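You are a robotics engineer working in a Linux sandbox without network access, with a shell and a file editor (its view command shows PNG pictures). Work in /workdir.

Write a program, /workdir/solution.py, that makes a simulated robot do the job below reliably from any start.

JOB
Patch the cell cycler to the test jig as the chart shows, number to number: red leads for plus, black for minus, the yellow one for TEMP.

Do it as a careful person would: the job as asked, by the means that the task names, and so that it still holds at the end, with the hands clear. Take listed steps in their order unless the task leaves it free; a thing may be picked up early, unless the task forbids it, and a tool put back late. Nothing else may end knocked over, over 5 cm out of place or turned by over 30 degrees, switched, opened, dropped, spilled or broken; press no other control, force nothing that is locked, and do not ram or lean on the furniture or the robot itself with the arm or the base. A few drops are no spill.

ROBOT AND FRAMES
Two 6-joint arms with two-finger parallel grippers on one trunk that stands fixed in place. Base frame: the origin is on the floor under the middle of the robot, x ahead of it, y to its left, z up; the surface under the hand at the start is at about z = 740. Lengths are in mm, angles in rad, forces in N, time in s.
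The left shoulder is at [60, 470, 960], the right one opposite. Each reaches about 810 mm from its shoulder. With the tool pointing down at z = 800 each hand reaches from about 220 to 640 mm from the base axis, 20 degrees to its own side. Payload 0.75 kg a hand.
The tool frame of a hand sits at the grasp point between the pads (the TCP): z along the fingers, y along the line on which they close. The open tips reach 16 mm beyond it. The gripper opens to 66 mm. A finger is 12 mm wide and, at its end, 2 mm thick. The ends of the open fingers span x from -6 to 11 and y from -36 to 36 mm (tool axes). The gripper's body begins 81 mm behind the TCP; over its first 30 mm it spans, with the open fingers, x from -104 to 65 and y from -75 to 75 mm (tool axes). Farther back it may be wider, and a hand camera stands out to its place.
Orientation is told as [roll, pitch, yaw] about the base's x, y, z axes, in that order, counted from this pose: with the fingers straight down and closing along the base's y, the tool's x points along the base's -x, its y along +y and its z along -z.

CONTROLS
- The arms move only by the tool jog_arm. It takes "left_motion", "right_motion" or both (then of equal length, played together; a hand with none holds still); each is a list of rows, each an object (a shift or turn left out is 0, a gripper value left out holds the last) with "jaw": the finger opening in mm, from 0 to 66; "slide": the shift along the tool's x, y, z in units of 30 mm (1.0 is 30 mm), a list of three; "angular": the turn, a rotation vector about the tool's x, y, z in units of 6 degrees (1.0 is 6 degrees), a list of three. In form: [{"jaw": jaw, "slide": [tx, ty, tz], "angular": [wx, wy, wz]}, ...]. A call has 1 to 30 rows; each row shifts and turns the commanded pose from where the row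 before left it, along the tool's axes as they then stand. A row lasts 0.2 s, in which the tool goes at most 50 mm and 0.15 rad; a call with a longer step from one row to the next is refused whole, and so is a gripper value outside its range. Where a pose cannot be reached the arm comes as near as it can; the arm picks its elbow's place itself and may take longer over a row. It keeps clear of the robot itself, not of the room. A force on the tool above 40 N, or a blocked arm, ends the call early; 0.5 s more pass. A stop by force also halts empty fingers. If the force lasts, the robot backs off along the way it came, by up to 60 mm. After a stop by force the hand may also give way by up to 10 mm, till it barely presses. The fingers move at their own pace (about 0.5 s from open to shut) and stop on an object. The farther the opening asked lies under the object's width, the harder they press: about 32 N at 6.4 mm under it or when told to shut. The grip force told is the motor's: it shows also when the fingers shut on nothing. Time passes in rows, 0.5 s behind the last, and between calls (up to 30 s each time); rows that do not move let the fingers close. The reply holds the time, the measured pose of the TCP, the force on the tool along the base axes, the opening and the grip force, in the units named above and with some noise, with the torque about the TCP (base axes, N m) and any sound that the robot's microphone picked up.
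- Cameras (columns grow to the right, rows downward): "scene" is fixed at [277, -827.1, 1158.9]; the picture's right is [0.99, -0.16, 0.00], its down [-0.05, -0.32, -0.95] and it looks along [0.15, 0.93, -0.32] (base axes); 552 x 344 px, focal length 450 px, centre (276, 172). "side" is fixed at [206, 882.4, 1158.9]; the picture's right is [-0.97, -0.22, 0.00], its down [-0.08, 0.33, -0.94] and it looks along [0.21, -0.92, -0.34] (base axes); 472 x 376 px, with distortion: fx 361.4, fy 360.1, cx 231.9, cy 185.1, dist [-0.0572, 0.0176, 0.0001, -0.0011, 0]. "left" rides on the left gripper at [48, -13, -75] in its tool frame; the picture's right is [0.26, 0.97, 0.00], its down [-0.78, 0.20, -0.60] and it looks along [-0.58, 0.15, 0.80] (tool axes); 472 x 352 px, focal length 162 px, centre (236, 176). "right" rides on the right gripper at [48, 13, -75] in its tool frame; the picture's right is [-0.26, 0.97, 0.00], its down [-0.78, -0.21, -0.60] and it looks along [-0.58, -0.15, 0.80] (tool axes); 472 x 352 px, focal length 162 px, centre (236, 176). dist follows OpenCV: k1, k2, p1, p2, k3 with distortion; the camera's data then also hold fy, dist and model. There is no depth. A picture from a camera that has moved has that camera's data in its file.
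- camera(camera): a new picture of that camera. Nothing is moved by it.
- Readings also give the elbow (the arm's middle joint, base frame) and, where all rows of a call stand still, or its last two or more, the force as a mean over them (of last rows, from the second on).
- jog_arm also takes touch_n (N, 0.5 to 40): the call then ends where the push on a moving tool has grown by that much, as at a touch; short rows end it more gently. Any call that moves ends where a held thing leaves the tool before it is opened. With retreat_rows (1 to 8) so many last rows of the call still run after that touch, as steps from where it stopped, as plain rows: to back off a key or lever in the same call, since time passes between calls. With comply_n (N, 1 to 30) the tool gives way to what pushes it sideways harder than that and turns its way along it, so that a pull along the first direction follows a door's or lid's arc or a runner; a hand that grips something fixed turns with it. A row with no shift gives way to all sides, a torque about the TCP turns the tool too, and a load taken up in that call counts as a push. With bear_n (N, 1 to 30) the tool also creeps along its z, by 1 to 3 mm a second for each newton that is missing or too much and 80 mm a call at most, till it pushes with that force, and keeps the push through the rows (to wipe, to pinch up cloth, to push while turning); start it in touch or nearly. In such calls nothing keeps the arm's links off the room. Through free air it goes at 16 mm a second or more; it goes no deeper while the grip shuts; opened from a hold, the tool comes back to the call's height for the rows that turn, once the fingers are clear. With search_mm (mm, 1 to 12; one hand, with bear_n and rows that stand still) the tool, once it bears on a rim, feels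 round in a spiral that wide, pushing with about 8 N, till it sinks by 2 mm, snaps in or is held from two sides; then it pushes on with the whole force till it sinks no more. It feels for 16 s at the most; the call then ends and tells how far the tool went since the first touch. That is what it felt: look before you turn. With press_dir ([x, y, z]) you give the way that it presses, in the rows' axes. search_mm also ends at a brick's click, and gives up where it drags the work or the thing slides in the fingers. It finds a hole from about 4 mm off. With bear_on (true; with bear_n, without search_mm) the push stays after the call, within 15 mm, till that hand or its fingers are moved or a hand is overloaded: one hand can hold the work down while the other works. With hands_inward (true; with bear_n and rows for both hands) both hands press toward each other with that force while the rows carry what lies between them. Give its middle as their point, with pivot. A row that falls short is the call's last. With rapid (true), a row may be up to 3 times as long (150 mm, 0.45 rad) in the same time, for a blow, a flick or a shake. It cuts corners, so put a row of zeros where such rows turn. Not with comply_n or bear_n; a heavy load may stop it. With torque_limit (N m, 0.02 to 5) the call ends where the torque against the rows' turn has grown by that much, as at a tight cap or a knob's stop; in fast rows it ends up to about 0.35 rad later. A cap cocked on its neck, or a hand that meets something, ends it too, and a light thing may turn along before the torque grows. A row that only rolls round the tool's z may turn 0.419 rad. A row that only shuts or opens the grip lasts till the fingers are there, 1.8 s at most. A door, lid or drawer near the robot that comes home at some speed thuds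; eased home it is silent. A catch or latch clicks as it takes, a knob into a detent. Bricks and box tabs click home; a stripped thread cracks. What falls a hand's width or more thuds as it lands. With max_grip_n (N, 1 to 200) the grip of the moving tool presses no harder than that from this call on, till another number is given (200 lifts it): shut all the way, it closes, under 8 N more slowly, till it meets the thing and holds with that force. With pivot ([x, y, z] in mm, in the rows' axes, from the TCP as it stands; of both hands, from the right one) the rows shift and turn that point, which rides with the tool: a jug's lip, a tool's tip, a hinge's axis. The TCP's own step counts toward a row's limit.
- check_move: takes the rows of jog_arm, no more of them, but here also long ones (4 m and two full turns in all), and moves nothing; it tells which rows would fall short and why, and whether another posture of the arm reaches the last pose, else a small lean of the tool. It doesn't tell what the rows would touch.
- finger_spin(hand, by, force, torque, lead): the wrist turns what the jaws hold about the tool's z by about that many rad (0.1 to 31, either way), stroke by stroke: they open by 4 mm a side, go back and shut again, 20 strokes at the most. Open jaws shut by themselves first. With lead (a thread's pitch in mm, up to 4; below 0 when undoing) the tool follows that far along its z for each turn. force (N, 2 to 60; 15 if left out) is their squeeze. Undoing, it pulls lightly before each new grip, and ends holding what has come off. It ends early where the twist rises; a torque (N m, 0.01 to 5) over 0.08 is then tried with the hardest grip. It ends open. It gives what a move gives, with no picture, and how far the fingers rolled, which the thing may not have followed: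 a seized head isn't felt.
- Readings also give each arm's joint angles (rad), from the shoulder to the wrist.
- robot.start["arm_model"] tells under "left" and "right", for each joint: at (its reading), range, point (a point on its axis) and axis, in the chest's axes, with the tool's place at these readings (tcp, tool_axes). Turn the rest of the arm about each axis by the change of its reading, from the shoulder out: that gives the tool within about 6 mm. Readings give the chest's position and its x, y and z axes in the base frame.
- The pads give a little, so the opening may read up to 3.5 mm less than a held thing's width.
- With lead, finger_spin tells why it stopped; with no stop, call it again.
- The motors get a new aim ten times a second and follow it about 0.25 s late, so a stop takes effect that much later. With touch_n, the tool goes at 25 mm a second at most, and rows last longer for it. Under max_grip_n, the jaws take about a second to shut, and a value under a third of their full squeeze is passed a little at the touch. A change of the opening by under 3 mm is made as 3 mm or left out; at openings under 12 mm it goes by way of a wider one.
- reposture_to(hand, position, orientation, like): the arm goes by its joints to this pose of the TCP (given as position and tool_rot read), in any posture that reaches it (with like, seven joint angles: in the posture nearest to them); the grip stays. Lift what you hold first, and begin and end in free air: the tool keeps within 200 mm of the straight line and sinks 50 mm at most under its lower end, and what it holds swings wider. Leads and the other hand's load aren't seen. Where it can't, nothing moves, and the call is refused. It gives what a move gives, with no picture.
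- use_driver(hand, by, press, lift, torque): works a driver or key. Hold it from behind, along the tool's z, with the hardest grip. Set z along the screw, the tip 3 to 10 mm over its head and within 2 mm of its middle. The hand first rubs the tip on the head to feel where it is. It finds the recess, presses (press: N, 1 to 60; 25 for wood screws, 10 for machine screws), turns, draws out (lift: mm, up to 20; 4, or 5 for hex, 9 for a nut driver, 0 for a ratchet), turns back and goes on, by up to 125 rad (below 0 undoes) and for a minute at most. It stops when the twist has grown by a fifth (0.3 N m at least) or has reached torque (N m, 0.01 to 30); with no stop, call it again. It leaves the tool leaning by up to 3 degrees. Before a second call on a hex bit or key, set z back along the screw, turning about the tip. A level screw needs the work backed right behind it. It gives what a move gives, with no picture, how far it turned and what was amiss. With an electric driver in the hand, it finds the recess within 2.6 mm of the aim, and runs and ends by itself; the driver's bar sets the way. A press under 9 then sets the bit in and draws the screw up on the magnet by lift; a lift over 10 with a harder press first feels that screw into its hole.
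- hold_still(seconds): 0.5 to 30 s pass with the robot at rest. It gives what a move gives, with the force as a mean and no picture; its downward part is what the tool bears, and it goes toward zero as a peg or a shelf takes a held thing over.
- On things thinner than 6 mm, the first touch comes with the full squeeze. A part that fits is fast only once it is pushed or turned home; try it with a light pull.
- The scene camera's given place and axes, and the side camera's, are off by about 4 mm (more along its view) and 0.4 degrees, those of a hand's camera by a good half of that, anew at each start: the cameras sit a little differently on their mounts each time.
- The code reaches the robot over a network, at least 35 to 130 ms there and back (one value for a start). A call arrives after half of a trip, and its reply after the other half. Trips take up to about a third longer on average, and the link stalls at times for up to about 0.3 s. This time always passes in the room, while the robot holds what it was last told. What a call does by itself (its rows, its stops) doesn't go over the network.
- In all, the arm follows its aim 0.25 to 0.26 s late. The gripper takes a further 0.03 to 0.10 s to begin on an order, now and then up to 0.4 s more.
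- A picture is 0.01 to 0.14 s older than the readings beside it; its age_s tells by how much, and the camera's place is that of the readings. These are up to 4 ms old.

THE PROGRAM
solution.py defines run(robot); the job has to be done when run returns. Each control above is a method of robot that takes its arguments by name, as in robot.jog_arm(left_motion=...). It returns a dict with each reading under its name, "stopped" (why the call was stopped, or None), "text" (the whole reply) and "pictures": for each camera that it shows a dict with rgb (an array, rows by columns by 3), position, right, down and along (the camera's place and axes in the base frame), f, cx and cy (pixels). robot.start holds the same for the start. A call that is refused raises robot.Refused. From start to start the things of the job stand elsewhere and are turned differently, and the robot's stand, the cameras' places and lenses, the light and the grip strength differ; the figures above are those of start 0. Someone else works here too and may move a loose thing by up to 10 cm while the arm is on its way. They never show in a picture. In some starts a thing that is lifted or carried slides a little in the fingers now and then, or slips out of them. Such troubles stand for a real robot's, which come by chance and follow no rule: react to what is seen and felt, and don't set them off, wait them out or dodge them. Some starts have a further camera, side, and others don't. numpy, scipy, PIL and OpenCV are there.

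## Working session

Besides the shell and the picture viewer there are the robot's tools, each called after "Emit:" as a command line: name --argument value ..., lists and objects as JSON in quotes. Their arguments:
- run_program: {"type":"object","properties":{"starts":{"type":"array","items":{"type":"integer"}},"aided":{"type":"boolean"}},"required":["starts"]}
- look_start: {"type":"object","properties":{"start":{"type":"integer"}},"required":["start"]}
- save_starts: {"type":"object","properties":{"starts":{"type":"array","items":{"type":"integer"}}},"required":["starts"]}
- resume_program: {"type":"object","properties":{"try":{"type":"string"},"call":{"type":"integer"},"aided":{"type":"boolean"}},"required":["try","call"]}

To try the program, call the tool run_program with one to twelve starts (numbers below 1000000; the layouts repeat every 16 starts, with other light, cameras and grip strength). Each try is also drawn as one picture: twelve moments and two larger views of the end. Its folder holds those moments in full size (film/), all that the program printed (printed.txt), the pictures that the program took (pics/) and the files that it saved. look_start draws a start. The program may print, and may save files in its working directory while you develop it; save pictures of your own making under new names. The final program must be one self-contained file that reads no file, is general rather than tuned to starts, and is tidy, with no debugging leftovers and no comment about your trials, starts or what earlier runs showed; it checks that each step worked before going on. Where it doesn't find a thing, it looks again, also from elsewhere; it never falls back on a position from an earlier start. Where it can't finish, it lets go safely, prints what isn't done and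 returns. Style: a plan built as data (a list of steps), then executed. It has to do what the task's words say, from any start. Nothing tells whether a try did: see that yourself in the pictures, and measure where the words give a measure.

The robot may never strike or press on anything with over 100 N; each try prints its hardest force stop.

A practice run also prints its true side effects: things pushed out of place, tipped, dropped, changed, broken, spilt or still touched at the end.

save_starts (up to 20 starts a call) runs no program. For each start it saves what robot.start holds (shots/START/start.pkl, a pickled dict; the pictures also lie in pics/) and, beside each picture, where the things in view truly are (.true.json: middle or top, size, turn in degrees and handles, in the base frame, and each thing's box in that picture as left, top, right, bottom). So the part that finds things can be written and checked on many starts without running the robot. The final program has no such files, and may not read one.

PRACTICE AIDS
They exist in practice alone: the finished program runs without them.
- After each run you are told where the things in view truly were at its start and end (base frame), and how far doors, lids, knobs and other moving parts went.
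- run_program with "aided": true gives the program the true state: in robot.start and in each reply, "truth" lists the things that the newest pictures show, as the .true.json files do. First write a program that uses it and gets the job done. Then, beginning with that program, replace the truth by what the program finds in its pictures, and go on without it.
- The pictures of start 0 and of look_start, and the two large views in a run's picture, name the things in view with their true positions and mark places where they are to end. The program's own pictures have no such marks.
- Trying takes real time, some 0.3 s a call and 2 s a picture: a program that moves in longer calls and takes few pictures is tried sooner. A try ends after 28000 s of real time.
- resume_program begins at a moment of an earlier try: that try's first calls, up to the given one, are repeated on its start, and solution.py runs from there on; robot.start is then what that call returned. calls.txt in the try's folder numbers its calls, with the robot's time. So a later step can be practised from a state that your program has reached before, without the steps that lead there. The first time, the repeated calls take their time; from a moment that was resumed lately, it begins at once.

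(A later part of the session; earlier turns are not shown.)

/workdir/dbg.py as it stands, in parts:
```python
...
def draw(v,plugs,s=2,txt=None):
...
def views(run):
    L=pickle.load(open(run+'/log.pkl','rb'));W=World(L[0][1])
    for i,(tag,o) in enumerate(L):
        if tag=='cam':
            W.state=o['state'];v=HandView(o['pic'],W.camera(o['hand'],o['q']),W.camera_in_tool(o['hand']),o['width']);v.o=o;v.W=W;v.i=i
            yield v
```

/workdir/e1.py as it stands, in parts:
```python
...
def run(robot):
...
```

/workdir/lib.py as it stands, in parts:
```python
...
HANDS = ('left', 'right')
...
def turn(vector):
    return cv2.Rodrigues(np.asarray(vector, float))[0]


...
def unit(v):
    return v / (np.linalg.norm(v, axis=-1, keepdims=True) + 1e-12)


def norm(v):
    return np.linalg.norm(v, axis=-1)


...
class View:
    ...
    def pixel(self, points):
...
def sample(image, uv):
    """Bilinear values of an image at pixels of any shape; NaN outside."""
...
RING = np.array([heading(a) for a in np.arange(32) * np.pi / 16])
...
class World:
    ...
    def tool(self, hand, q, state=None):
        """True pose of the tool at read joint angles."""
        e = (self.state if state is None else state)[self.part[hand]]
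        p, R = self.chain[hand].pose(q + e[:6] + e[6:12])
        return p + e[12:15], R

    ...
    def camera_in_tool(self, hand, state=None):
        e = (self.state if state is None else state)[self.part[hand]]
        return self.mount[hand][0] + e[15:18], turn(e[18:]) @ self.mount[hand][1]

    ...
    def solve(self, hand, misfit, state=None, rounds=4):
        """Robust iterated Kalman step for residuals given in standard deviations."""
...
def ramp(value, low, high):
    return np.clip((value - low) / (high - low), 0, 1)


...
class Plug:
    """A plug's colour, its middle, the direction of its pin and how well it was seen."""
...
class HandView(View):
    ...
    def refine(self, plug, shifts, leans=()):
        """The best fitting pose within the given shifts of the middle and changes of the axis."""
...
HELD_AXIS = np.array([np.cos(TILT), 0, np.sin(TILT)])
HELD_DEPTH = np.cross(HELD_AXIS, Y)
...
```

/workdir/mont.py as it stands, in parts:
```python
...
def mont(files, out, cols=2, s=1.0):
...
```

```bash
cd /workdir && cat dbg.py mont.py; python show.py 024_start7 | tail -c 600; python - <<'E'
import pickle,glob,numpy as np
for f in sorted(glob.glob('shots/*/start.pkl'),key=lambda s:int(s.split('/')[1])):
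    s=pickle.load(open(f,'rb'));p=s['pictures']['scene'];print(f.split('/')[1],np.round(p['position']),round(p['f']),p['rgb'].shape,'side' in s['pictures'],round(s['pictures']['left']['f']),s['pictures']['left']['rgb'].shape)
E
cat runs/025_start7/printed.txt | grep -v '^$' | grep -v check | cut -c1-250
```

```text
from lib import *
import pickle,time,glob,sys
from mont import mont
np.set_printoptions(precision=2,suppress=True,linewidth=200)
def draw(v,plugs,s=2,txt=None):
    im=cv2.resize(np.asarray(v.picture['rgb'])[...,::-1].copy(),None,fx=s,fy=s,interpolation=cv2.INTER_CUBIC)
    f=lambda u:tuple(np.round((np.asarray(u)+.5)*s-.5).astype(int).clip(-5000,5000).tolist())
    for p in plugs:
        ac=unit(np.cross(p.axis,p.centre-v.p))
        for a,t,_,_ in OUTLINE.reshape(-1,4):cv2.circle(im,f(v.pixel(p.at(a)+t*ac)),int(s>3),(255,255,0),-1)
        cv2.circle(im,f(v.pixel(p.at(26))),2,(255,0,255),-1);cv2.putText(im,'%s%d'%(p.colour[0],100*p.score),f(v.pixel(p.at(32))),0,.4,(0,255,255))
    if getattr(v,'W',None):
        for c in v.W.sockets():
            if v.depth(c)>20:
                for u in v.pixel(c+SOCKET_RADIUS*RING[::2]):cv2.circle(im,f(u),int(s>3),(0,255,0),-1)
    if txt:cv2.putText(im,txt,(3,12),0,.45,(0,255,255))
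    return im
def views(run):
    L=pickle.load(open(run+'/log.pkl','rb'));W=World(L[0][1])
    for i,(tag,o) in enumerate(L):
        if tag=='cam':
            W.state=o['state'];v=HandView(o['pic'],W.camera(o['hand'],o['q']),W.camera_in_tool(o['hand']),o['width']);v.o=o;v.W=W;v.i=i
            yield v
import sys, cv2, numpy as np
def mont(files, out, cols=2, s=1.0):
    ims=[cv2.imread(f) if isinstance(f,str) else f for f in files]
    ims=[cv2.resize(i,None,fx=s,fy=s,interpolation=cv2.INTER_CUBIC) for i in ims]
    h=max(i.shape[0] for i in ims); w=max(i.shape[1] for i in ims)
    rows=(len(ims)+cols-1)//cols
    M=np.zeros((rows*h,cols*w,3),np.uint8)
    for k,i in enumerate(ims):
        M[k//cols*h:k//cols*h+i.shape[0],k%cols*w:k%cols*w+i.shape[1]]=i
        if isinstance(files[k],str): cv2.putText(M,files[k][-28:],(k%cols*w+3,k//cols*h+12),0,0.4,(0,255,255),1)
    cv2.imwrite(out,M)
if __name__=='__main__':
    mont(sys.argv[4:],sys.argv[1],int(sys.argv[2]),float(sys.argv[3]))
85:l.enter 286:scene 287:side 288:l.run 289:r.run 297:l.find_hang 299:l.find_hang 301:l.find_hang 303:l.find_hang 305:l.find_hang 307:l.find_hang 309:l.take_othe 311:l.take_othe 313:l.take_othe 318:l.check_gri 319:r.check_gri 321:l.check_gri 324:l.check_gri 332:l.enter 335:l.check_gri 343:l.enter 346:l.check_gri 354:l.enter 357:l.check_gri 362:l.enter 365:l.check_gri 371:l.enter 374:l.check_gri 382:l.enter 385:l.check_gri 393:l.enter 396:l.check_gri 400:l.enter 403:l.check_gri 413:l.enter 416:l.check_gri 422:l.enter 423:scene 424:side 425:l.run 426:r.run 427:scene 428:side 429:l.run 430:r.run
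0 [ 277. -827. 1159.] 450 (344, 552, 3) True 162 (352, 472, 3)
1 [  84. -774. 1130.] 434 (344, 552, 3) True 162 (352, 472, 3)
2 [ 263. -846. 1071.] 473 (344, 552, 3) True 162 (352, 472, 3)
3 [ 698. -667. 1405.] 430 (344, 552, 3) True 162 (352, 472, 3)
4 [ 413. -730. 1364.] 399 (344, 552, 3) True 162 (352, 472, 3)
5 [ 375. -797. 1258.] 434 (344, 552, 3) True 162 (352, 472, 3)
6 [ 776. -512. 1540.] 426 (344, 552, 3) True 162 (352, 472, 3)
7 [ 207. -745. 1239.] 442 (344, 552, 3) True 162 (352, 472, 3)
8 [ 285.  114. 1816.] 290 (344, 552, 3) True 162 (352, 472, 3)
9 [ 378. -819. 1142.] 442 (344, 552, 3) True 162 (352, 472, 3)
10 [  72. -756. 1218.] 446 (344, 552, 3) True 162 (352, 472, 3)
11 [  89. -771. 1164.] 446 (344, 552, 3) True 162 (352, 472, 3)
12 [  85. -767. 1101.] 472 (344, 552, 3) True 162 (352, 472, 3)
13 [ 166. -818. 1169.] 420 (344, 552, 3) True 162 (352, 472, 3)
14 [ 651.   13. 1798.] 335 (344, 552, 3) True 162 (352, 472, 3)
15 [ 132. -806. 1176.] 458 (344, 552, 3) True 162 (352, 472, 3)
left [1.7, 0] 3 [0.012, 0.022] [1.5 0.6] (552 277 836 t2) stab [ 1.6  0.4 -4.3] wag [ 2.3 -0.  -6. ] (552 276 827 t2) centred [ 2.2  0.4 -9. ] (552 277 824 t1) 
right [0, 0] 3 [0.012, 0.022] [0.3 0. ] (591 4 811 t1) stab [-0.2 -0.6 -1.6] wag [-0.3 -1.  -1.7] wag [-0.2 -1.2 -1.8] (590 2 808 t2) 
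left [1.7, 1.5] 3 [0.012, 0.022] [2.  1.4] (552 278 836 t3) stab [ 2.8  1.3 -1.1] wag [ 3.5  0.3 -4.5] wag [ 3.4  0.4 -5. ] (553 277 828 t3) centred [ 3.2  0.6 -7.9] (553 277 825 t2) 
right [0, 1.5] 3 [0.012, 0.022] [0.3 1.8] (590 6 813 t2) stab [ 0.6  1.  -1.3] wag [ 0.1  0.7 -1.4] wag [ 0.3  0.8 -1.7] (590 5 808 t2) 
left [0.19999999999999996, 0] 3 [0.012, 0.022] [ 0.2 -0. ] (550 276 836 t5) stab [ 0.   0.4 -0.4] wag [ 1.3  0.5 -0.7] wag [ 1.8  0.6 -1. ] (550 276 832 t9) 
right [-1.5, 0] 3 [0.012, 0.022] [-1.7  0.2] (589 4 812 t2) stab [-1.5 -0.7 -1.6] wag [-1.4 -0.6 -1.8] wag [-1.4 -0.6 -1.8] (589 4 808 t2) 
left [3.2, 0] 3 [0.012, 0.022] [ 2.8 -0.4] (552 275 836 t9) stab [ 3.4  1.3 -0.7] wag [ 5.3  1.6 -1.3] wag [ 5.6  2.1 -1.8] (554 277 832 t15) 
right [1.5, 0] 3 [0.012, 0.022] [ 1.4 -0.4] (592 5 810 t2) stab [ 1.3 -0.9 -1. ] wag [ 1.4 -1.2 -1.2] wag [ 1.3 -1.4 -1.3] (591 4 808 t3) 
left [1.7, -1.5] 3 [0.012, 0.022] [ 1.6 -1.9] (551 273 837 t16) stab [ 1.6 -1.1 -1.1] wag [ 2.  -0.9 -1.6] wag [ 2.5 -0.5 -2. ] (551 274 831 t20) 
right [0, -1.5] 3 [0.012, 0.022] [-0.4 -1.8] (591 3 812 t3) stab [ 0.2 -1.6 -1.1] wag [ 0.3 -1.7 -1.2] wag [ 0.9 -1.3 -1.2] (591 4 808 t4) 
left [-0.8, 0] 3 [0.012, 0.022] [-0.8  0.2] (548 275 836 t19) stab [-1.5  0.7 -2.4] wag [-0.1  0.8 -3.5] wag [ 0.1  1.4 -3.9] (548 276 830 t26) 
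right [-2.5, 0] 3 [0.012, 0.022] [-2.6 -0.7] (588 3 811 t4) stab [-2.9 -1.1 -1.9] wag [-2.  -1.6 -1.8] wag [-1.5 -1.6 -1.9] (589 2 808 t6) 
left [4.2, 0] 3 [0.012, 0.022] [ 4.1 -0.3] (553 274 837 t26) stab [ 3.5  0.6 -3.6] wag [ 4.1  1.1 -4.8] wag [ 4.3  1.2 -5.5] (552 276 829 t33) centred [ 5.5  1.5 -6. ] (553 276 829 t34) 
right [2.5, 0] 3 [0.012, 0.022] [2.4 0.4] (592 7 812 t6) stab [ 2.8 -0.2 -1.6] wag [ 2.5 -0.7 -1.6] wag [ 2.8 -1.2 -1.6] (592 5 808 t8) 
left [1.7, 0] 3 [0.012, 0.022] [ 2.1 -0. ] (550 274 836 t35) stab [ 0.5  0.8 -6.1] wag [ 0.6  1.4 -7.4] (548 275 828 t38) centred [ 3.7  2.  -9.4] (551 276 826 t45) 
right [0, 0] 3 [0.012, 0.022] [0.3 0.3] (590 6 812 t8) stab [-0.1 -0.2 -1.6] wag [-0.9 -0.8 -1.7] wag [-0.5 -0.6 -1.8] (589 5 807 t8) 
real s 766
```

```bash
cd /workdir && python - <<'E'
from dbg import *
V=list(views('runs/025_start7'));ims=[]
for v in V[:4]:
    o=v.o;p,R=v.W.tool(o['hand'],o['q']);h=o['held'];tip=p+R@(h['centre']+26*h['axis']);u=v.pixel(tip).astype(int)
    print(o['hand'],v.pixel(tip),v.W.state[v.W.part[o['hand']]][15:18],h)
    ims.append(cv2.resize(np.asarray(v.picture['rgb'])[u[1]-110:u[1]+40,u[0]-50:u[0]+50,::-1],None,fx=4,fy=4,interpolation=cv2.INTER_CUBIC))
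mont(ims,'v/m.png',4,1)
mont([draw(v,[],1.6) for v in V[:2]],'v/n.png',2,1)
E
```

```text
left [249.18 109.57] [ 1.55 -1.33 -1.39] {'colour': 'red', 'centre': array([ 3.42,  0.72, 12.36]), 'axis': array([0.84, 0.  , 0.55]), 'score': np.float32(0.85360676)}Traceback (most recent call last):
  File "<stdin>", line 6, in <module>
cv2.error: OpenCV(4.12.0) /io/opencv/modules/imgproc/src/resize.cpp:4208: error: (-215:Assertion failed) !ssize.empty() in function 'resize'
```

View /workdir/v/m.png

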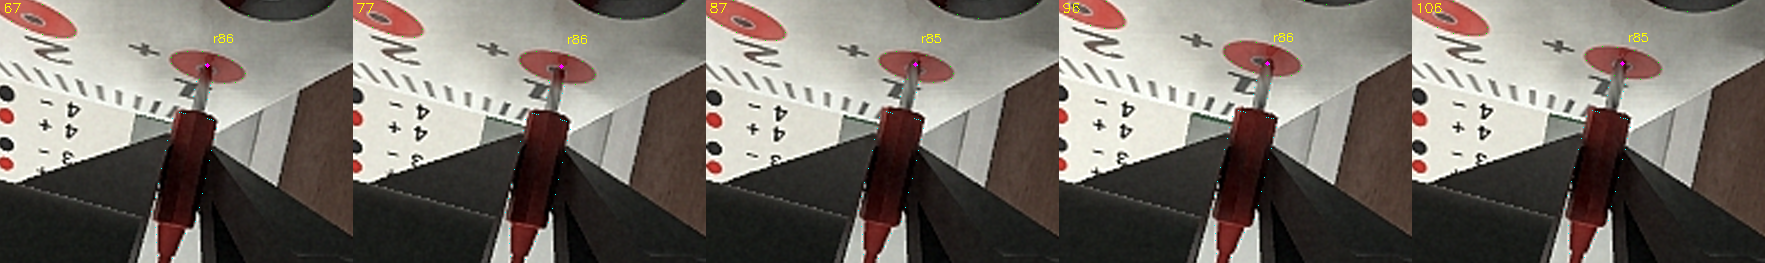

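View /workdir/v/n.png

```text
The path /workdir/v/n.png does not exist. Please provide a valid path.
```

```bash
cd /workdir && python - <<'E'
from dbg import *
V=list(views('runs/025_start7'));ims=[]
for v in [V[0],V[1],V[8],V[12]]:
    o=v.o;p,R=v.W.tool(o['hand'],o['q']);h=o['held'];tip=p+R@(h['centre']+26*h['axis']);u=v.pixel(tip).astype(int)
    print(o['hand'],v.pixel(tip),v.W.state[v.W.part[o['hand']]][15:18])
    ims.append(cv2.resize(np.asarray(v.picture['rgb'])[u[1]-20:u[1]+130,u[0]-45:u[0]+45,::-1][::-1,::-1],None,fx=5,fy=5,interpolation=cv2.INTER_CUBIC))
mont(ims,'v/m.png',4,1)
mont([draw(v,[],1.7)[::-1,::-1] for v in V[:2]],'v/n.png',2,1)
E
```

```text
left [249.18 109.57] [ 1.55 -1.33 -1.39]
right [220.37 105.04] [-3.4   0.46  2.41]
left [250.53 108.42] [ 1.55 -1.33 -1.39]
left [250.71 110.14] [ 1.55 -1.33 -1.39]
```

View /workdir/v/m.png

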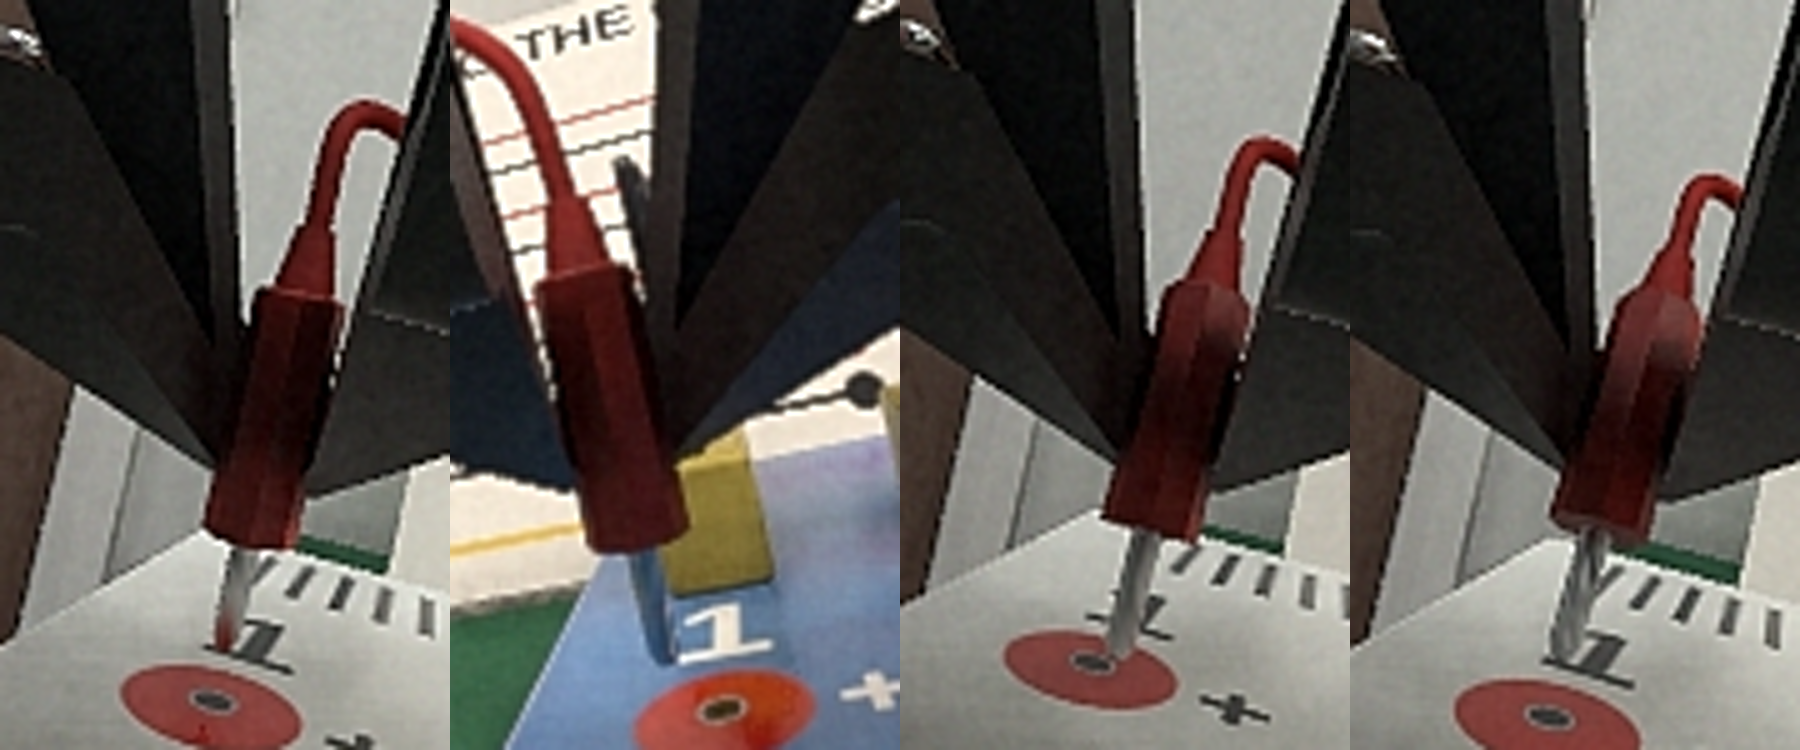

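View /workdir/v/n.png

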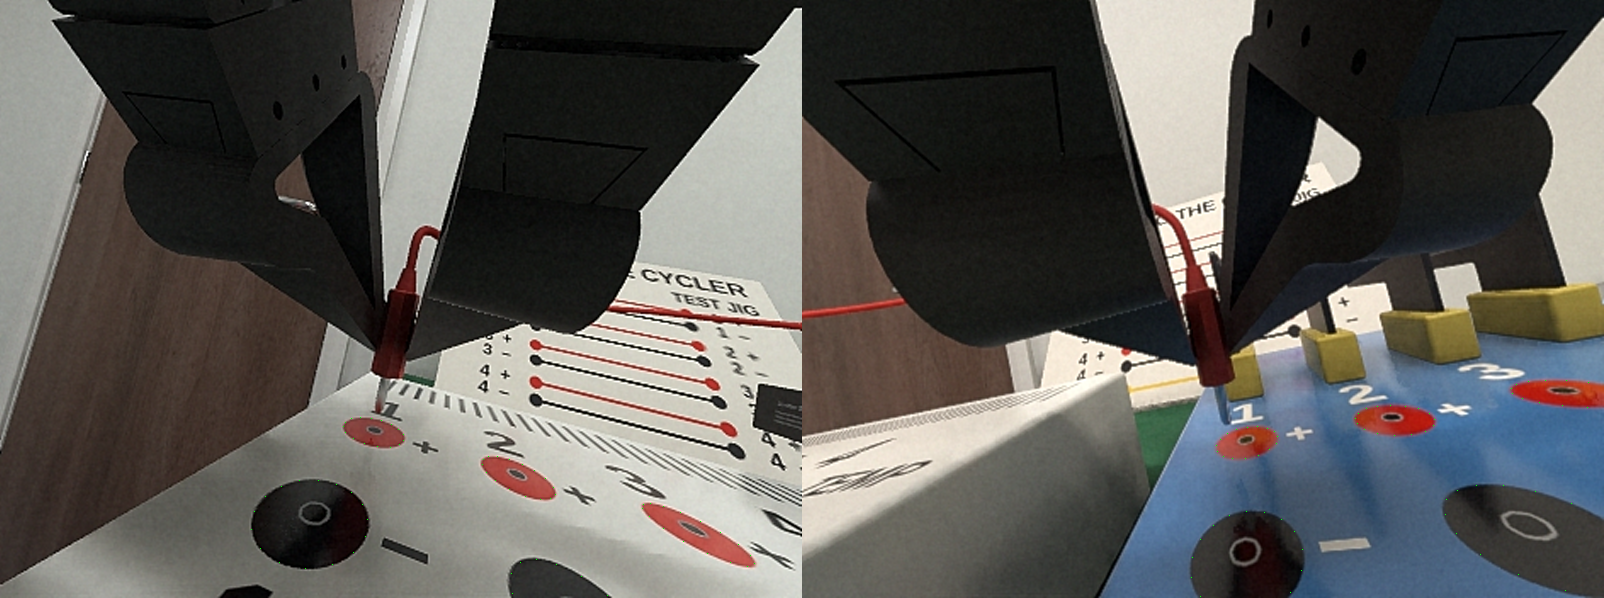

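```bash
cd /workdir && cat > t10.py <<'E'
from dbg import *
HEX=np.array([(np.cos(a),np.sin(a)) for a in np.arange(6)*np.pi/3])
def frame(x):
    # along,y,depth,tilt,lean,roll
    B=np.array([HELD_AXIS,HELD_DEPTH,Y]).T
    R=turn(x[3]*np.cross(HELD_AXIS,HELD_DEPTH))@turn(x[4]*np.cross(HELD_AXIS,Y))@B@turn(x[5]*X)
    return B@[x[0],x[2],x[1]],R
def outline(v,x,G):
    front,back,r=G[:3]
    V=np.array([(s,r*c,r*d) for s in(front,back) for c,d in HEX]);p,R=frame(x)
    h=cv2.convexHull(v.pixel(p+V@R.T).astype(np.float32),returnPoints=False).ravel()
    P=[];T=[]
    for a,b in zip(V[h],V[np.roll(h,-1)]):
        n=max(4,int(norm(b-a)/1.5))
        for u in (np.arange(n)+.75)/(n+.5):P.append(a+u*(b-a));T.append(unit(b-a))
    return np.array(P),np.array(T)
def fit(v,x0,G=(12,-18,6.2),sig=(3,1.5,2.5,.25,.04,.05),dbg=False):
    x=np.array(x0,float);sig=np.array(sig);img=np.sqrt(v.rgb+5)*16 if 0 else v.rgb
    for reach in(3,2,1.5,1.5):
        P,T=outline(v,x,G)
        def px(x,P=P):
            p,R=frame(x);return v.pixel(p+P@R.T)
        uv=px(x);t=px(x,P+.1*T)-uv;N=unit(t)[:,::-1]*[1,-1];N*=np.sign(((uv-uv.mean(0))*N).sum(1))[:,None]
        st=np.arange(-reach-1.5,reach+1.51,.25);pr=sample(img,uv[:,None]+st[:,None]*N[:,None])
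        g=norm(pr[:,4:]-pr[:,:-4]);st=st[2:-2]
        k=(g*(abs(st)<=reach)).argmax(1);top=g[np.arange(len(g)),k]
        w=np.maximum(g-.5*top[:,None],0)*(abs(st-st[k][:,None])<1.1);sh=w@st/(w.sum(1)+1e-9)
        e=uv+sh[:,None]*N;wt=ramp(top,15,70)*(abs(st[k])<reach)*np.minimum(1,norm(t)*6)**.5
        f=lambda x:((px(x)-e)*N).sum(1)/.35
        r=f(x);J=np.array([(f(x+d)-r)/1e-4 for d in 1e-4*np.eye(6)]).T;s=np.zeros(6)
        for wd in(8,4,2,1.5,1.5):
            W=wt**2/(1+((r+J@s)/wd)**2)**2;H=J.T*W@J+np.diag(sig**-2.)
            s=-np.linalg.solve(H,J.T*W@r+(x-x0)/sig**2)
        x+=s
    if dbg:
        c=uv.mean(0).astype(int);S=9;im=cv2.resize(np.asarray(v.picture['rgb'])[c[1]-52:c[1]+45,c[0]-22:c[0]+22,::-1],None,fx=S,fy=S,interpolation=cv2.INTER_CUBIC)
        im=((im/255.)**.6*255).astype(np.uint8)
        for a,b,w in zip(px(x),e,W):
            cv2.circle(im,tuple(((a-c+[22,52]+.5)*S).astype(int).tolist()),1,(255,255,0),-1)
            if w>.1:cv2.circle(im,tuple(((b-c+[22,52]+.5)*S).astype(int).tolist()),2,(0,255,0),-1)
        return x,im[::-1,::-1]
    return x,np.sqrt(np.diag(np.linalg.inv(H))),W.sum()
def held(v):
    h=v.o['held'];v.p,v.R=v.W.camera_in_tool(v.o['hand']);p=v.refine(Plug(**h),[4*h['axis'],3*Y],.03*Y)
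    return np.array([p.centre@HELD_AXIS,p.centre[1],p.centre@HELD_DEPTH,0,p.axis[1],0])
if __name__=='__main__':
    V=[v for v in views('runs/025_start7') if v.o['where']=='check_grip']
    for h in HANDS:
      for v in V:
        if v.o['hand']==h:
            x0=held(v);x,s,n=fit(v,x0);print(h,x0[:3],x*[1,1,1,57,57,57],s*[1,1,1,57,57,57],round(n))
    mont([fit(v,held(v),dbg=True)[1] for v in (V[0],V[1],V[6],V[8])],'v/m.png',4,1)
E
python t10.py
```

```text
left [9.93 0.39 8.5 ] [ 9.77  0.14  7.52  2.29  0.47 -0.96] [0.15 0.13 0.78 2.58 0.5  1.57] 23
left [10.2  0.5  8.5] [10.53  0.22  7.78 -0.56  0.58 -1.51] [0.16 0.09 0.5  2.86 0.52 1.45] 24
left [10.16  0.41  8.5 ] [10.47  0.24  7.67 -2.33  0.63 -2.75] [0.13 0.09 0.45 2.82 0.49 1.49] 23
left [10.48  0.69  8.5 ] [10.46  0.06  6.34 -7.66  0.57 -2.05] [0.11 0.14 0.87 3.12 0.55 1.59] 21
left [9.23 0.61 8.5 ] [  9.73   0.24   7.25 -12.48   0.75  -3.32] [0.12 0.14 0.87 2.63 0.51 1.8 ] 21
left [9.43 0.55 8.5 ] [  9.52   0.31   7.32 -10.29   2.1   -3.26] [0.14 0.15 0.9  3.1  0.57 1.85] 19
left [9.53 0.35 8.5 ] [  9.89   0.16   5.69 -16.91   1.87  -2.12] [0.21 0.12 0.7  3.21 0.57 1.72] 19
left [9.13 0.5  8.5 ] [ 8.67  0.3   8.04 -4.45  3.44  0.29] [0.18 0.13 0.76 4.03 0.61 1.71] 13
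right [ 9.98 -0.55  9.75] [9.04 0.1  5.51 0.13 0.01 1.68] [0.13 0.08 0.4  2.4  0.37 1.32] 24
right [ 9.2  -0.9   9.74] [ 8.93  0.13  5.28 -1.02 -0.12  1.58] [0.15 0.08 0.42 2.85 0.38 1.52] 22
right [ 9.11 -0.98  9.74] [ 8.73  0.07  5.67 -1.63  0.22  2.42] [0.19 0.08 0.5  3.5  0.43 1.56] 20
right [ 9.25 -1.2   9.74] [ 8.56  0.06  5.67 -1.24  0.04  1.95] [0.15 0.08 0.43 3.06 0.41 1.6 ] 21
right [ 9.35 -0.82  9.74] [ 8.54  0.01  5.99 -2.39  0.04  2.45] [0.14 0.08 0.46 2.81 0.39 1.61] 18
right [ 9.56 -0.62  9.74] [ 8.16  0.13  5.05 -1.37 -0.3   1.94] [0.15 0.09 0.42 3.2  0.42 1.61] 21
right [ 9.2  -1.3   9.74] [ 8.14  0.14  5.25 -5.03 -0.18  1.7 ] [0.1  0.08 0.39 2.39 0.39 1.43] 22
right [ 9.13 -1.17  9.74] [ 8.08  0.03  5.46 -6.24  0.09  2.39] [0.1  0.1  0.45 2.51 0.39 1.67] 22
```

View /workdir/v/m.png

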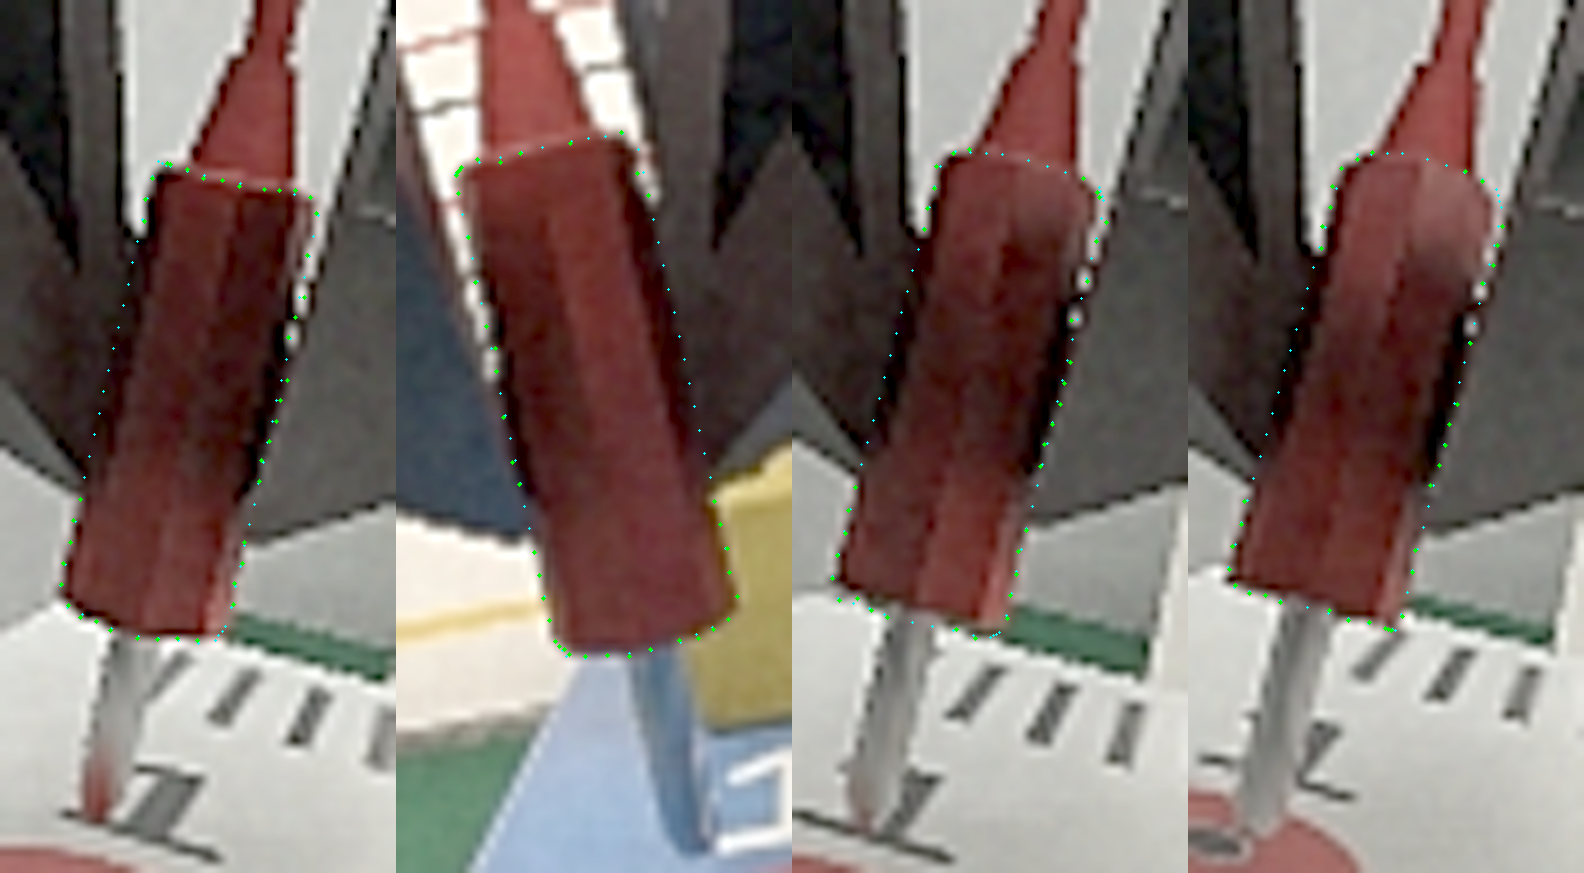

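```bash
cd /workdir && cat > t10.py <<'E'
from dbg import *
G0=np.array([12,-18,6.,4.4,-26,2.6,2,23,26,1.,0.])
def parts(G):
    f,b,r,r1,e,r2,rp,t0,t1,rt=G[:10]
    return [((b,r),(f,r)),((e,r2),(b,r1)),((f,rp),(t0,rp),(t1,rt))]
def frame(x):
    B=np.array([HELD_AXIS,HELD_DEPTH,Y]).T
    R=turn(x[3]*np.cross(HELD_AXIS,HELD_DEPTH))@turn(x[4]*np.cross(HELD_AXIS,Y))@B
    return B@[x[0],x[2],x[1]]+11*(R[:,0]-B[:,0]),R
def verts(G):
    return [np.array([(s,r*c,r*d) for s,r in pt for c,d,_ in RING]) for pt in parts(G)]
def outline(v,x,G):
    p,R=frame(x);out=[];off=0
    for n,V in enumerate(verts(G)):
        uv=v.pixel(p+V@R.T).astype(np.float32);h=cv2.convexHull(uv,returnPoints=False).ravel();h=np.r_[h,h[0]]
        if n==0:body=uv[h]
        d=np.diff(uv[h],axis=0);L=np.r_[0,np.cumsum(norm(d))]
        for s in np.arange(0,L[-1],1.):
            k=np.searchsorted(L,s,'right')-1;u=(s-L[k])/(L[k+1]-L[k]);pt=uv[h[k]]+u*d[k]
            if n==0 or cv2.pointPolygonTest(body,tuple(map(float,pt)),True)<-1.5:out.append((off+h[k],off+h[k+1],u,*unit(d[k])[::-1]*[1,-1],n))
        off+=len(V)
    o=np.array(out);return o[:,0].astype(int),o[:,1].astype(int),o[:,2:3],o[:,3:5],o[:,5]
def fit(v,x0,G=G0,sig=(3,1.5,3,.15,.04,.15),dbg=False,geo=False):
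    x=np.array(x0,float);sig=np.array(sig);img=v.rgb
    for reach in(3,2,1.5,1.5):
        a,b,u,N,part=outline(v,x,G)
        def px(x,G=G):
            V=np.concatenate(verts(G));p,R=frame(x);return v.pixel(p+(V[a]*(1-u)+V[b]*u)@R.T)+N*(x[5]+G[10])
        uv=px(x)
        st=np.arange(-reach-1.5,reach+1.51,.25);pr=sample(img,uv[:,None]+st[:,None]*N[:,None])
        g=norm(pr[:,4:]-pr[:,:-4]);st=st[2:-2]
        k=(g*(abs(st)<=reach)).argmax(1);top=g[np.arange(len(g)),k]
        w=np.maximum(g-.5*top[:,None],0)*(abs(st-st[k][:,None])<1.1);sh=w@st/(w.sum(1)+1e-9)
        e=uv+sh[:,None]*N;wt=ramp(top,12,60)*(abs(st[k])<reach)
        f=lambda x,G=G:((px(x,G)-e)*N).sum(1)/.35
        r=f(x);J=np.array([(f(x+d)-r)/1e-4 for d in 1e-4*np.eye(6)]).T;s=np.zeros(6)
        for wd in(8,4,2,1.5,1.5):
            W=wt**2/(1+((r+J@s)/wd)**2)**2;H=J.T*W@J+np.diag(sig**-2.)
            s=-np.linalg.solve(H,J.T*W@r+(x-x0)/sig**2)
        x+=s
    if geo:
        r=f(x);K=np.array([(f(x,G+d)-r)/1e-3 for d in 1e-3*np.eye(len(G))]).T;C=J.T*W@K
        return K.T*W@K-C.T@np.linalg.solve(H,C),K.T*W@r,(W*r*r).sum()/W.sum()
    if dbg:
        c=uv.mean(0).astype(int);S=8;im=cv2.resize(np.asarray(v.picture['rgb'])[c[1]-57:c[1]+50,c[0]-24:c[0]+24,::-1],None,fx=S,fy=S,interpolation=cv2.INTER_CUBIC)
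        im=((im/255.)**.6*255).astype(np.uint8)
        for a_,b_,w in zip(px(x),e,W):
            cv2.circle(im,tuple(((a_-c+[24,57]+.5)*S).astype(int).tolist()),1,(255,0,255),-1)
            if w>.1:cv2.circle(im,tuple(((b_-c+[24,57]+.5)*S).astype(int).tolist()),1,(0,255,0),-1)
        return x,im[::-1,::-1]
    return x,np.sqrt(np.diag(np.linalg.inv(H))),W.sum()
def held(v):
    h=v.o['held'];v.p,v.R=v.W.camera_in_tool(v.o['hand']);p=v.refine(Plug(**h),[4*h['axis'],3*Y],.03*Y)
    return np.array([p.centre@HELD_AXIS,p.centre[1],p.centre@HELD_DEPTH,0,p.axis[1],0])
if __name__=='__main__':
    V=[]
    for r in sorted(glob.glob('runs/02[1-4]*')+glob.glob('runs/017*')):
        seen=set()
        for v in views(r):
            if v.o['where'] in('pick','take_other_end'):seen.discard(v.o['hand'])
            if v.o['where']=='check_grip' and v.o['hand'] not in seen:seen.add(v.o['hand']);v.x=held(v);v.run=r;V.append(v)
    print(len(V));G=G0.copy();fix=np.diag([1e6,1e6,1,1,1,1,1,1,1,1,1e6])
    for it in range(4):
        o=[fit(v,v.x,G,(3,1.5,3,.03,.04,.15),geo=True) for v in V]
        H=sum(a[0] for a in o);g=sum(a[1] for a in o);G=G-np.linalg.solve(H+fix,g);print(G,np.mean([a[2] for a in o]))
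    for v in V:
        x,s,n=fit(v,v.x,G);print(v.run[5:],v.i,v.o['hand'][0],v.x[2].round(1),x*[1,1,1,57,57,1],(s*[1,1,1,57,57,1])[2:4],round(n))
    mont([fit(v,v.x,G,dbg=True)[1] for v in V[::len(V)//4][:4]],'v/m.png',4,1)
E
python t10.py
```

```text
Traceback (most recent call last):
  File "/workdir/t10.py", line 59, in <module>
    for v in views(r):
             ~~~~~^^^
  File "/workdir/dbg.py", line 19, in views
    L=pickle.load(open(run+'/log.pkl','rb'));W=World(L[0][1])
                  ~~~~^^^^^^^^^^^^^^^^^^^^^
FileNotFoundError: [Errno 2] No such file or directory: 'runs/023_start2/log.pkl'
```

View /workdir/v/m.png

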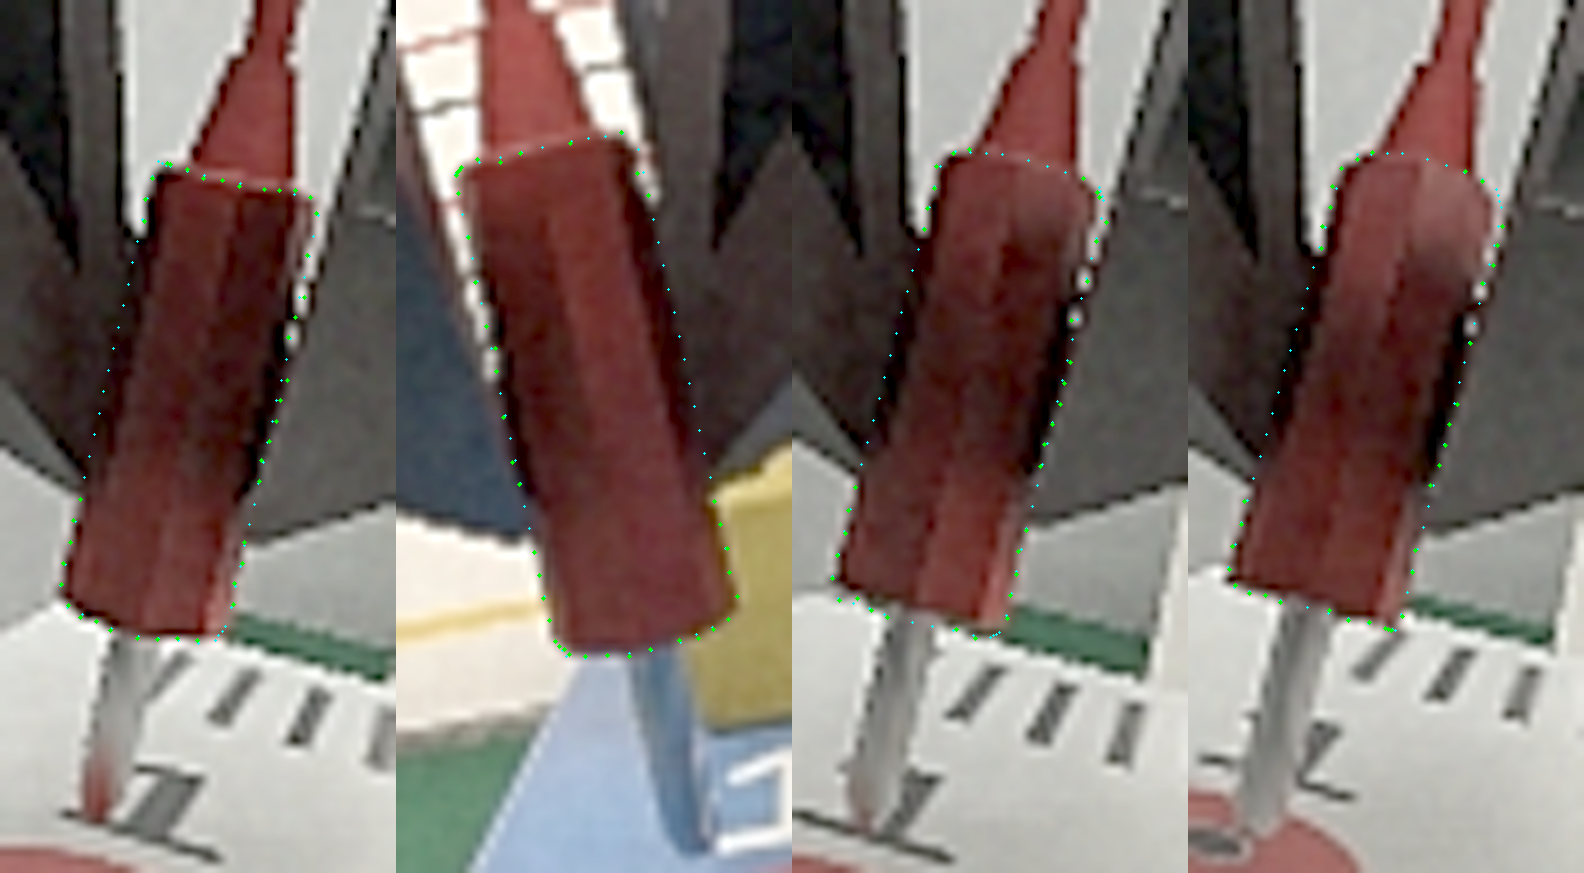

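```bash
cd /workdir && sed -i "s/02\[1-4\]/02[124]/" t10.py && python t10.py
```

```text
51
[ 12.   -18.     5.73   4.07 -26.33   2.44   1.68  23.5   26.12   0.88   0.  ] 0.4084832794405317
[ 12.   -18.     5.67   3.99 -26.47   2.42   1.64  23.78  26.1    0.9    0.  ] 0.3468676936914538
[ 12.   -18.     5.66   3.98 -26.54   2.43   1.64  23.95  26.08   0.93   0.  ] 0.3322557615178526
[ 12.   -18.     5.66   3.98 -26.59   2.42   1.64  24.09  26.07   0.93   0.  ] 0.3303721510765682
017_start0 53 l 8.5 [10.06  0.59 10.1   0.35  0.38  0.06] [0.37 0.86] 103
017_start0 54 r 7.1 [ 7.48  0.82  4.24  2.7   0.59 -0.22] [0.34 0.52] 116
017_start0 122 l 8.5 [12.07  0.4  11.22 -0.88  0.02 -0.03] [0.35 0.92] 105
017_start0 123 r 8.1 [ 7.94  0.95  4.73  3.12  0.48 -0.11] [0.45 0.62] 105
017_start0 183 l 8.5 [10.03  0.18 11.03 -2.83  0.14 -0.16] [0.36 0.86] 93
017_start0 184 r 8.2 [ 7.99  0.82  7.86  1.9  -0.42  0.19] [0.35 0.53] 103
017_start0 257 l 4.8 [ 9.08  0.74 -1.36 -1.36 -2.26 -0.08] [0.27 0.7 ] 103
017_start0 258 r 8.5 [10.55  0.73 10.4   0.04 -0.5   0.05] [0.41 0.59] 87
017_start1 51 l 8.5 [10.18  0.46 12.27 -2.42  0.22  0.06] [0.37 1.01] 107
017_start1 52 r 6.3 [10.58 -0.28  3.95  3.12 -0.22 -0.2 ] [0.36 0.51] 121
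017_start1 111 l 8.5 [10.2   0.39  9.82 -3.04 -0.18 -0.02] [0.35 0.63] 103
017_start1 112 r 6.8 [ 9.21 -0.72  5.29  1.74  0.72  0.23] [0.37 0.53] 103
017_start1 172 l 8.5 [ 8.3   0.45 12.67 -1.8  -0.01  0.01] [0.42 0.94] 89
017_start1 173 r 7.1 [10.88 -0.67  3.91  2.55  0.84  0.17] [0.35 0.51] 122
017_start2 51 l 8.5 [10.96  0.75 13.24 -4.5  -0.32 -0.26] [0.4  1.18] 97
017_start2 52 r 2.2 [ 8.24  0.22  0.78  3.12 -1.65 -0.16] [0.31 0.48] 117
017_start2 110 l 8.5 [ 8.91  0.43 12.14 -0.69  0.37 -0.28] [0.39 0.68] 97
017_start2 111 r 7.2 [ 9.18 -0.74  5.36  2.22  1.09  0.11] [0.39 0.59] 106
017_start2 177 l 8.5 [11.1   0.35 12.77 -2.89 -0.34 -0.29] [0.44 1.18] 83
017_start2 178 r 7.4 [11.07 -0.85  5.52  1.89  1.27  0.18] [0.34 0.5 ] 121
017_start3 53 l 8.5 [10.96  0.5  10.7  -0.76 -0.07  0.17] [0.36 0.63] 102
017_start3 54 r 8.4 [ 8.44 -0.48  4.21  2.86  0.74 -0.14] [0.35 0.56] 114
017_start3 114 l 8.5 [9.78 0.38 9.89 0.14 0.2  0.2 ] [0.36 0.73] 112
017_start3 115 r 6.9 [10.35 -0.03  5.53  2.22 -0.42  0.16] [0.36 0.55] 103
021_start0 53 l 8.5 [10.81 -0.36  7.04 -8.62 -0.09 -0.22] [0.3  0.59] 91
021_start0 54 r 6.8 [8.23 0.7  5.26 2.14 0.57 0.16] [0.39 0.56] 103
021_start1 50 l 8.5 [ 8.53  0.53 12.97 -1.95 -0.02 -0.08] [0.36 0.67] 104
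021_start1 51 r 6.2 [ 9.26 -0.72  4.84  0.35  0.18 -0.07] [0.34 0.51] 107
021_start1 138 l 8.5 [10.09  0.3  11.19 -5.1  -0.5   0.01] [0.38 0.74] 100
021_start1 139 r 7.0 [10.16 -1.09  5.69  1.37  0.86  0.24] [0.35 0.55] 95
021_start2 70 l 8.5 [ 9.42  0.8  14.03 -2.96 -0.55 -0.2 ] [0.4  0.89] 107
021_start2 71 r 7.0 [ 8.84 -0.55  4.04  0.69 -0.18  0.09] [0.3  0.56] 135
021_start3 54 l 8.5 [10.22 -0.34  4.75 -5.24 -0.3  -0.02] [0.33 1.04] 91
021_start3 55 r 6.3 [ 9.05  0.04  1.97  4.68  0.72 -0.17] [0.42 0.64] 120
021_start4 52 l 8.5 [10.5   0.79 11.97 -1.74  0.17  0.04] [0.35 0.65] 109
021_start4 53 r 9.1 [11.01 -0.07  4.56  1.81  0.46 -0.16] [0.34 0.51] 118
021_start5 54 l 8.5 [10.87 -0.54  9.52  0.01 -0.26  0.06] [0.35 0.57] 106
021_start5 55 r 6.6 [10.16  0.42  8.24  1.89  0.17  0.11] [0.37 0.57] 110
021_start6 53 l 8.5 [ 9.05  0.33 10.63 -0.11  0.62 -0.22] [0.34 0.57] 109
021_start6 54 r 5.1 [ 8.77  0.12  1.33  1.12 -1.64 -0.16] [0.3  0.49] 118
021_start7 52 l 8.5 [ 9.61  0.49  9.72 -1.38 -0.67  0.11] [0.53 0.83] 88
021_start7 53 r 5.1 [10.49  0.05  6.82  1.22  0.07  0.24] [0.32 0.52] 111
021_start7 113 l 8.5 [11.74  0.05  9.59  2.    0.32 -0.02] [0.44 0.83] 111
021_start7 114 r 8.3 [ 8.89 -0.43  3.68  1.5   0.4  -0.05] [0.32 0.51] 109
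024_start2 53 l 8.5 [10.95  0.55 12.66 -0.44  0.2  -0.25] [0.41 0.66] 100
024_start2 54 r 6.9 [10.73  0.44  2.03 -2.68 -2.49  0.01] [0.27 0.48] 127
024_start2 172 l 11.0 [ 7.54  2.13  5.81 -3.54 -2.53 -0.04] [0.61 0.8 ] 93
024_start7 53 l 8.5 [10.05  0.57  8.72  1.93  0.53  0.19] [0.39 0.62] 108
024_start7 54 r 9.7 [ 9.12  0.06  6.09  0.22 -0.31  0.14] [0.31 0.49] 112
024_start7 192 l 6.1 [8.24 0.38 5.95 1.72 0.32 0.3 ] [0.35 0.54] 118
024_start7 318 l 6.0 [10.48  0.56  5.19 -4.89 -1.59  0.02] [0.28 0.52] 129
```

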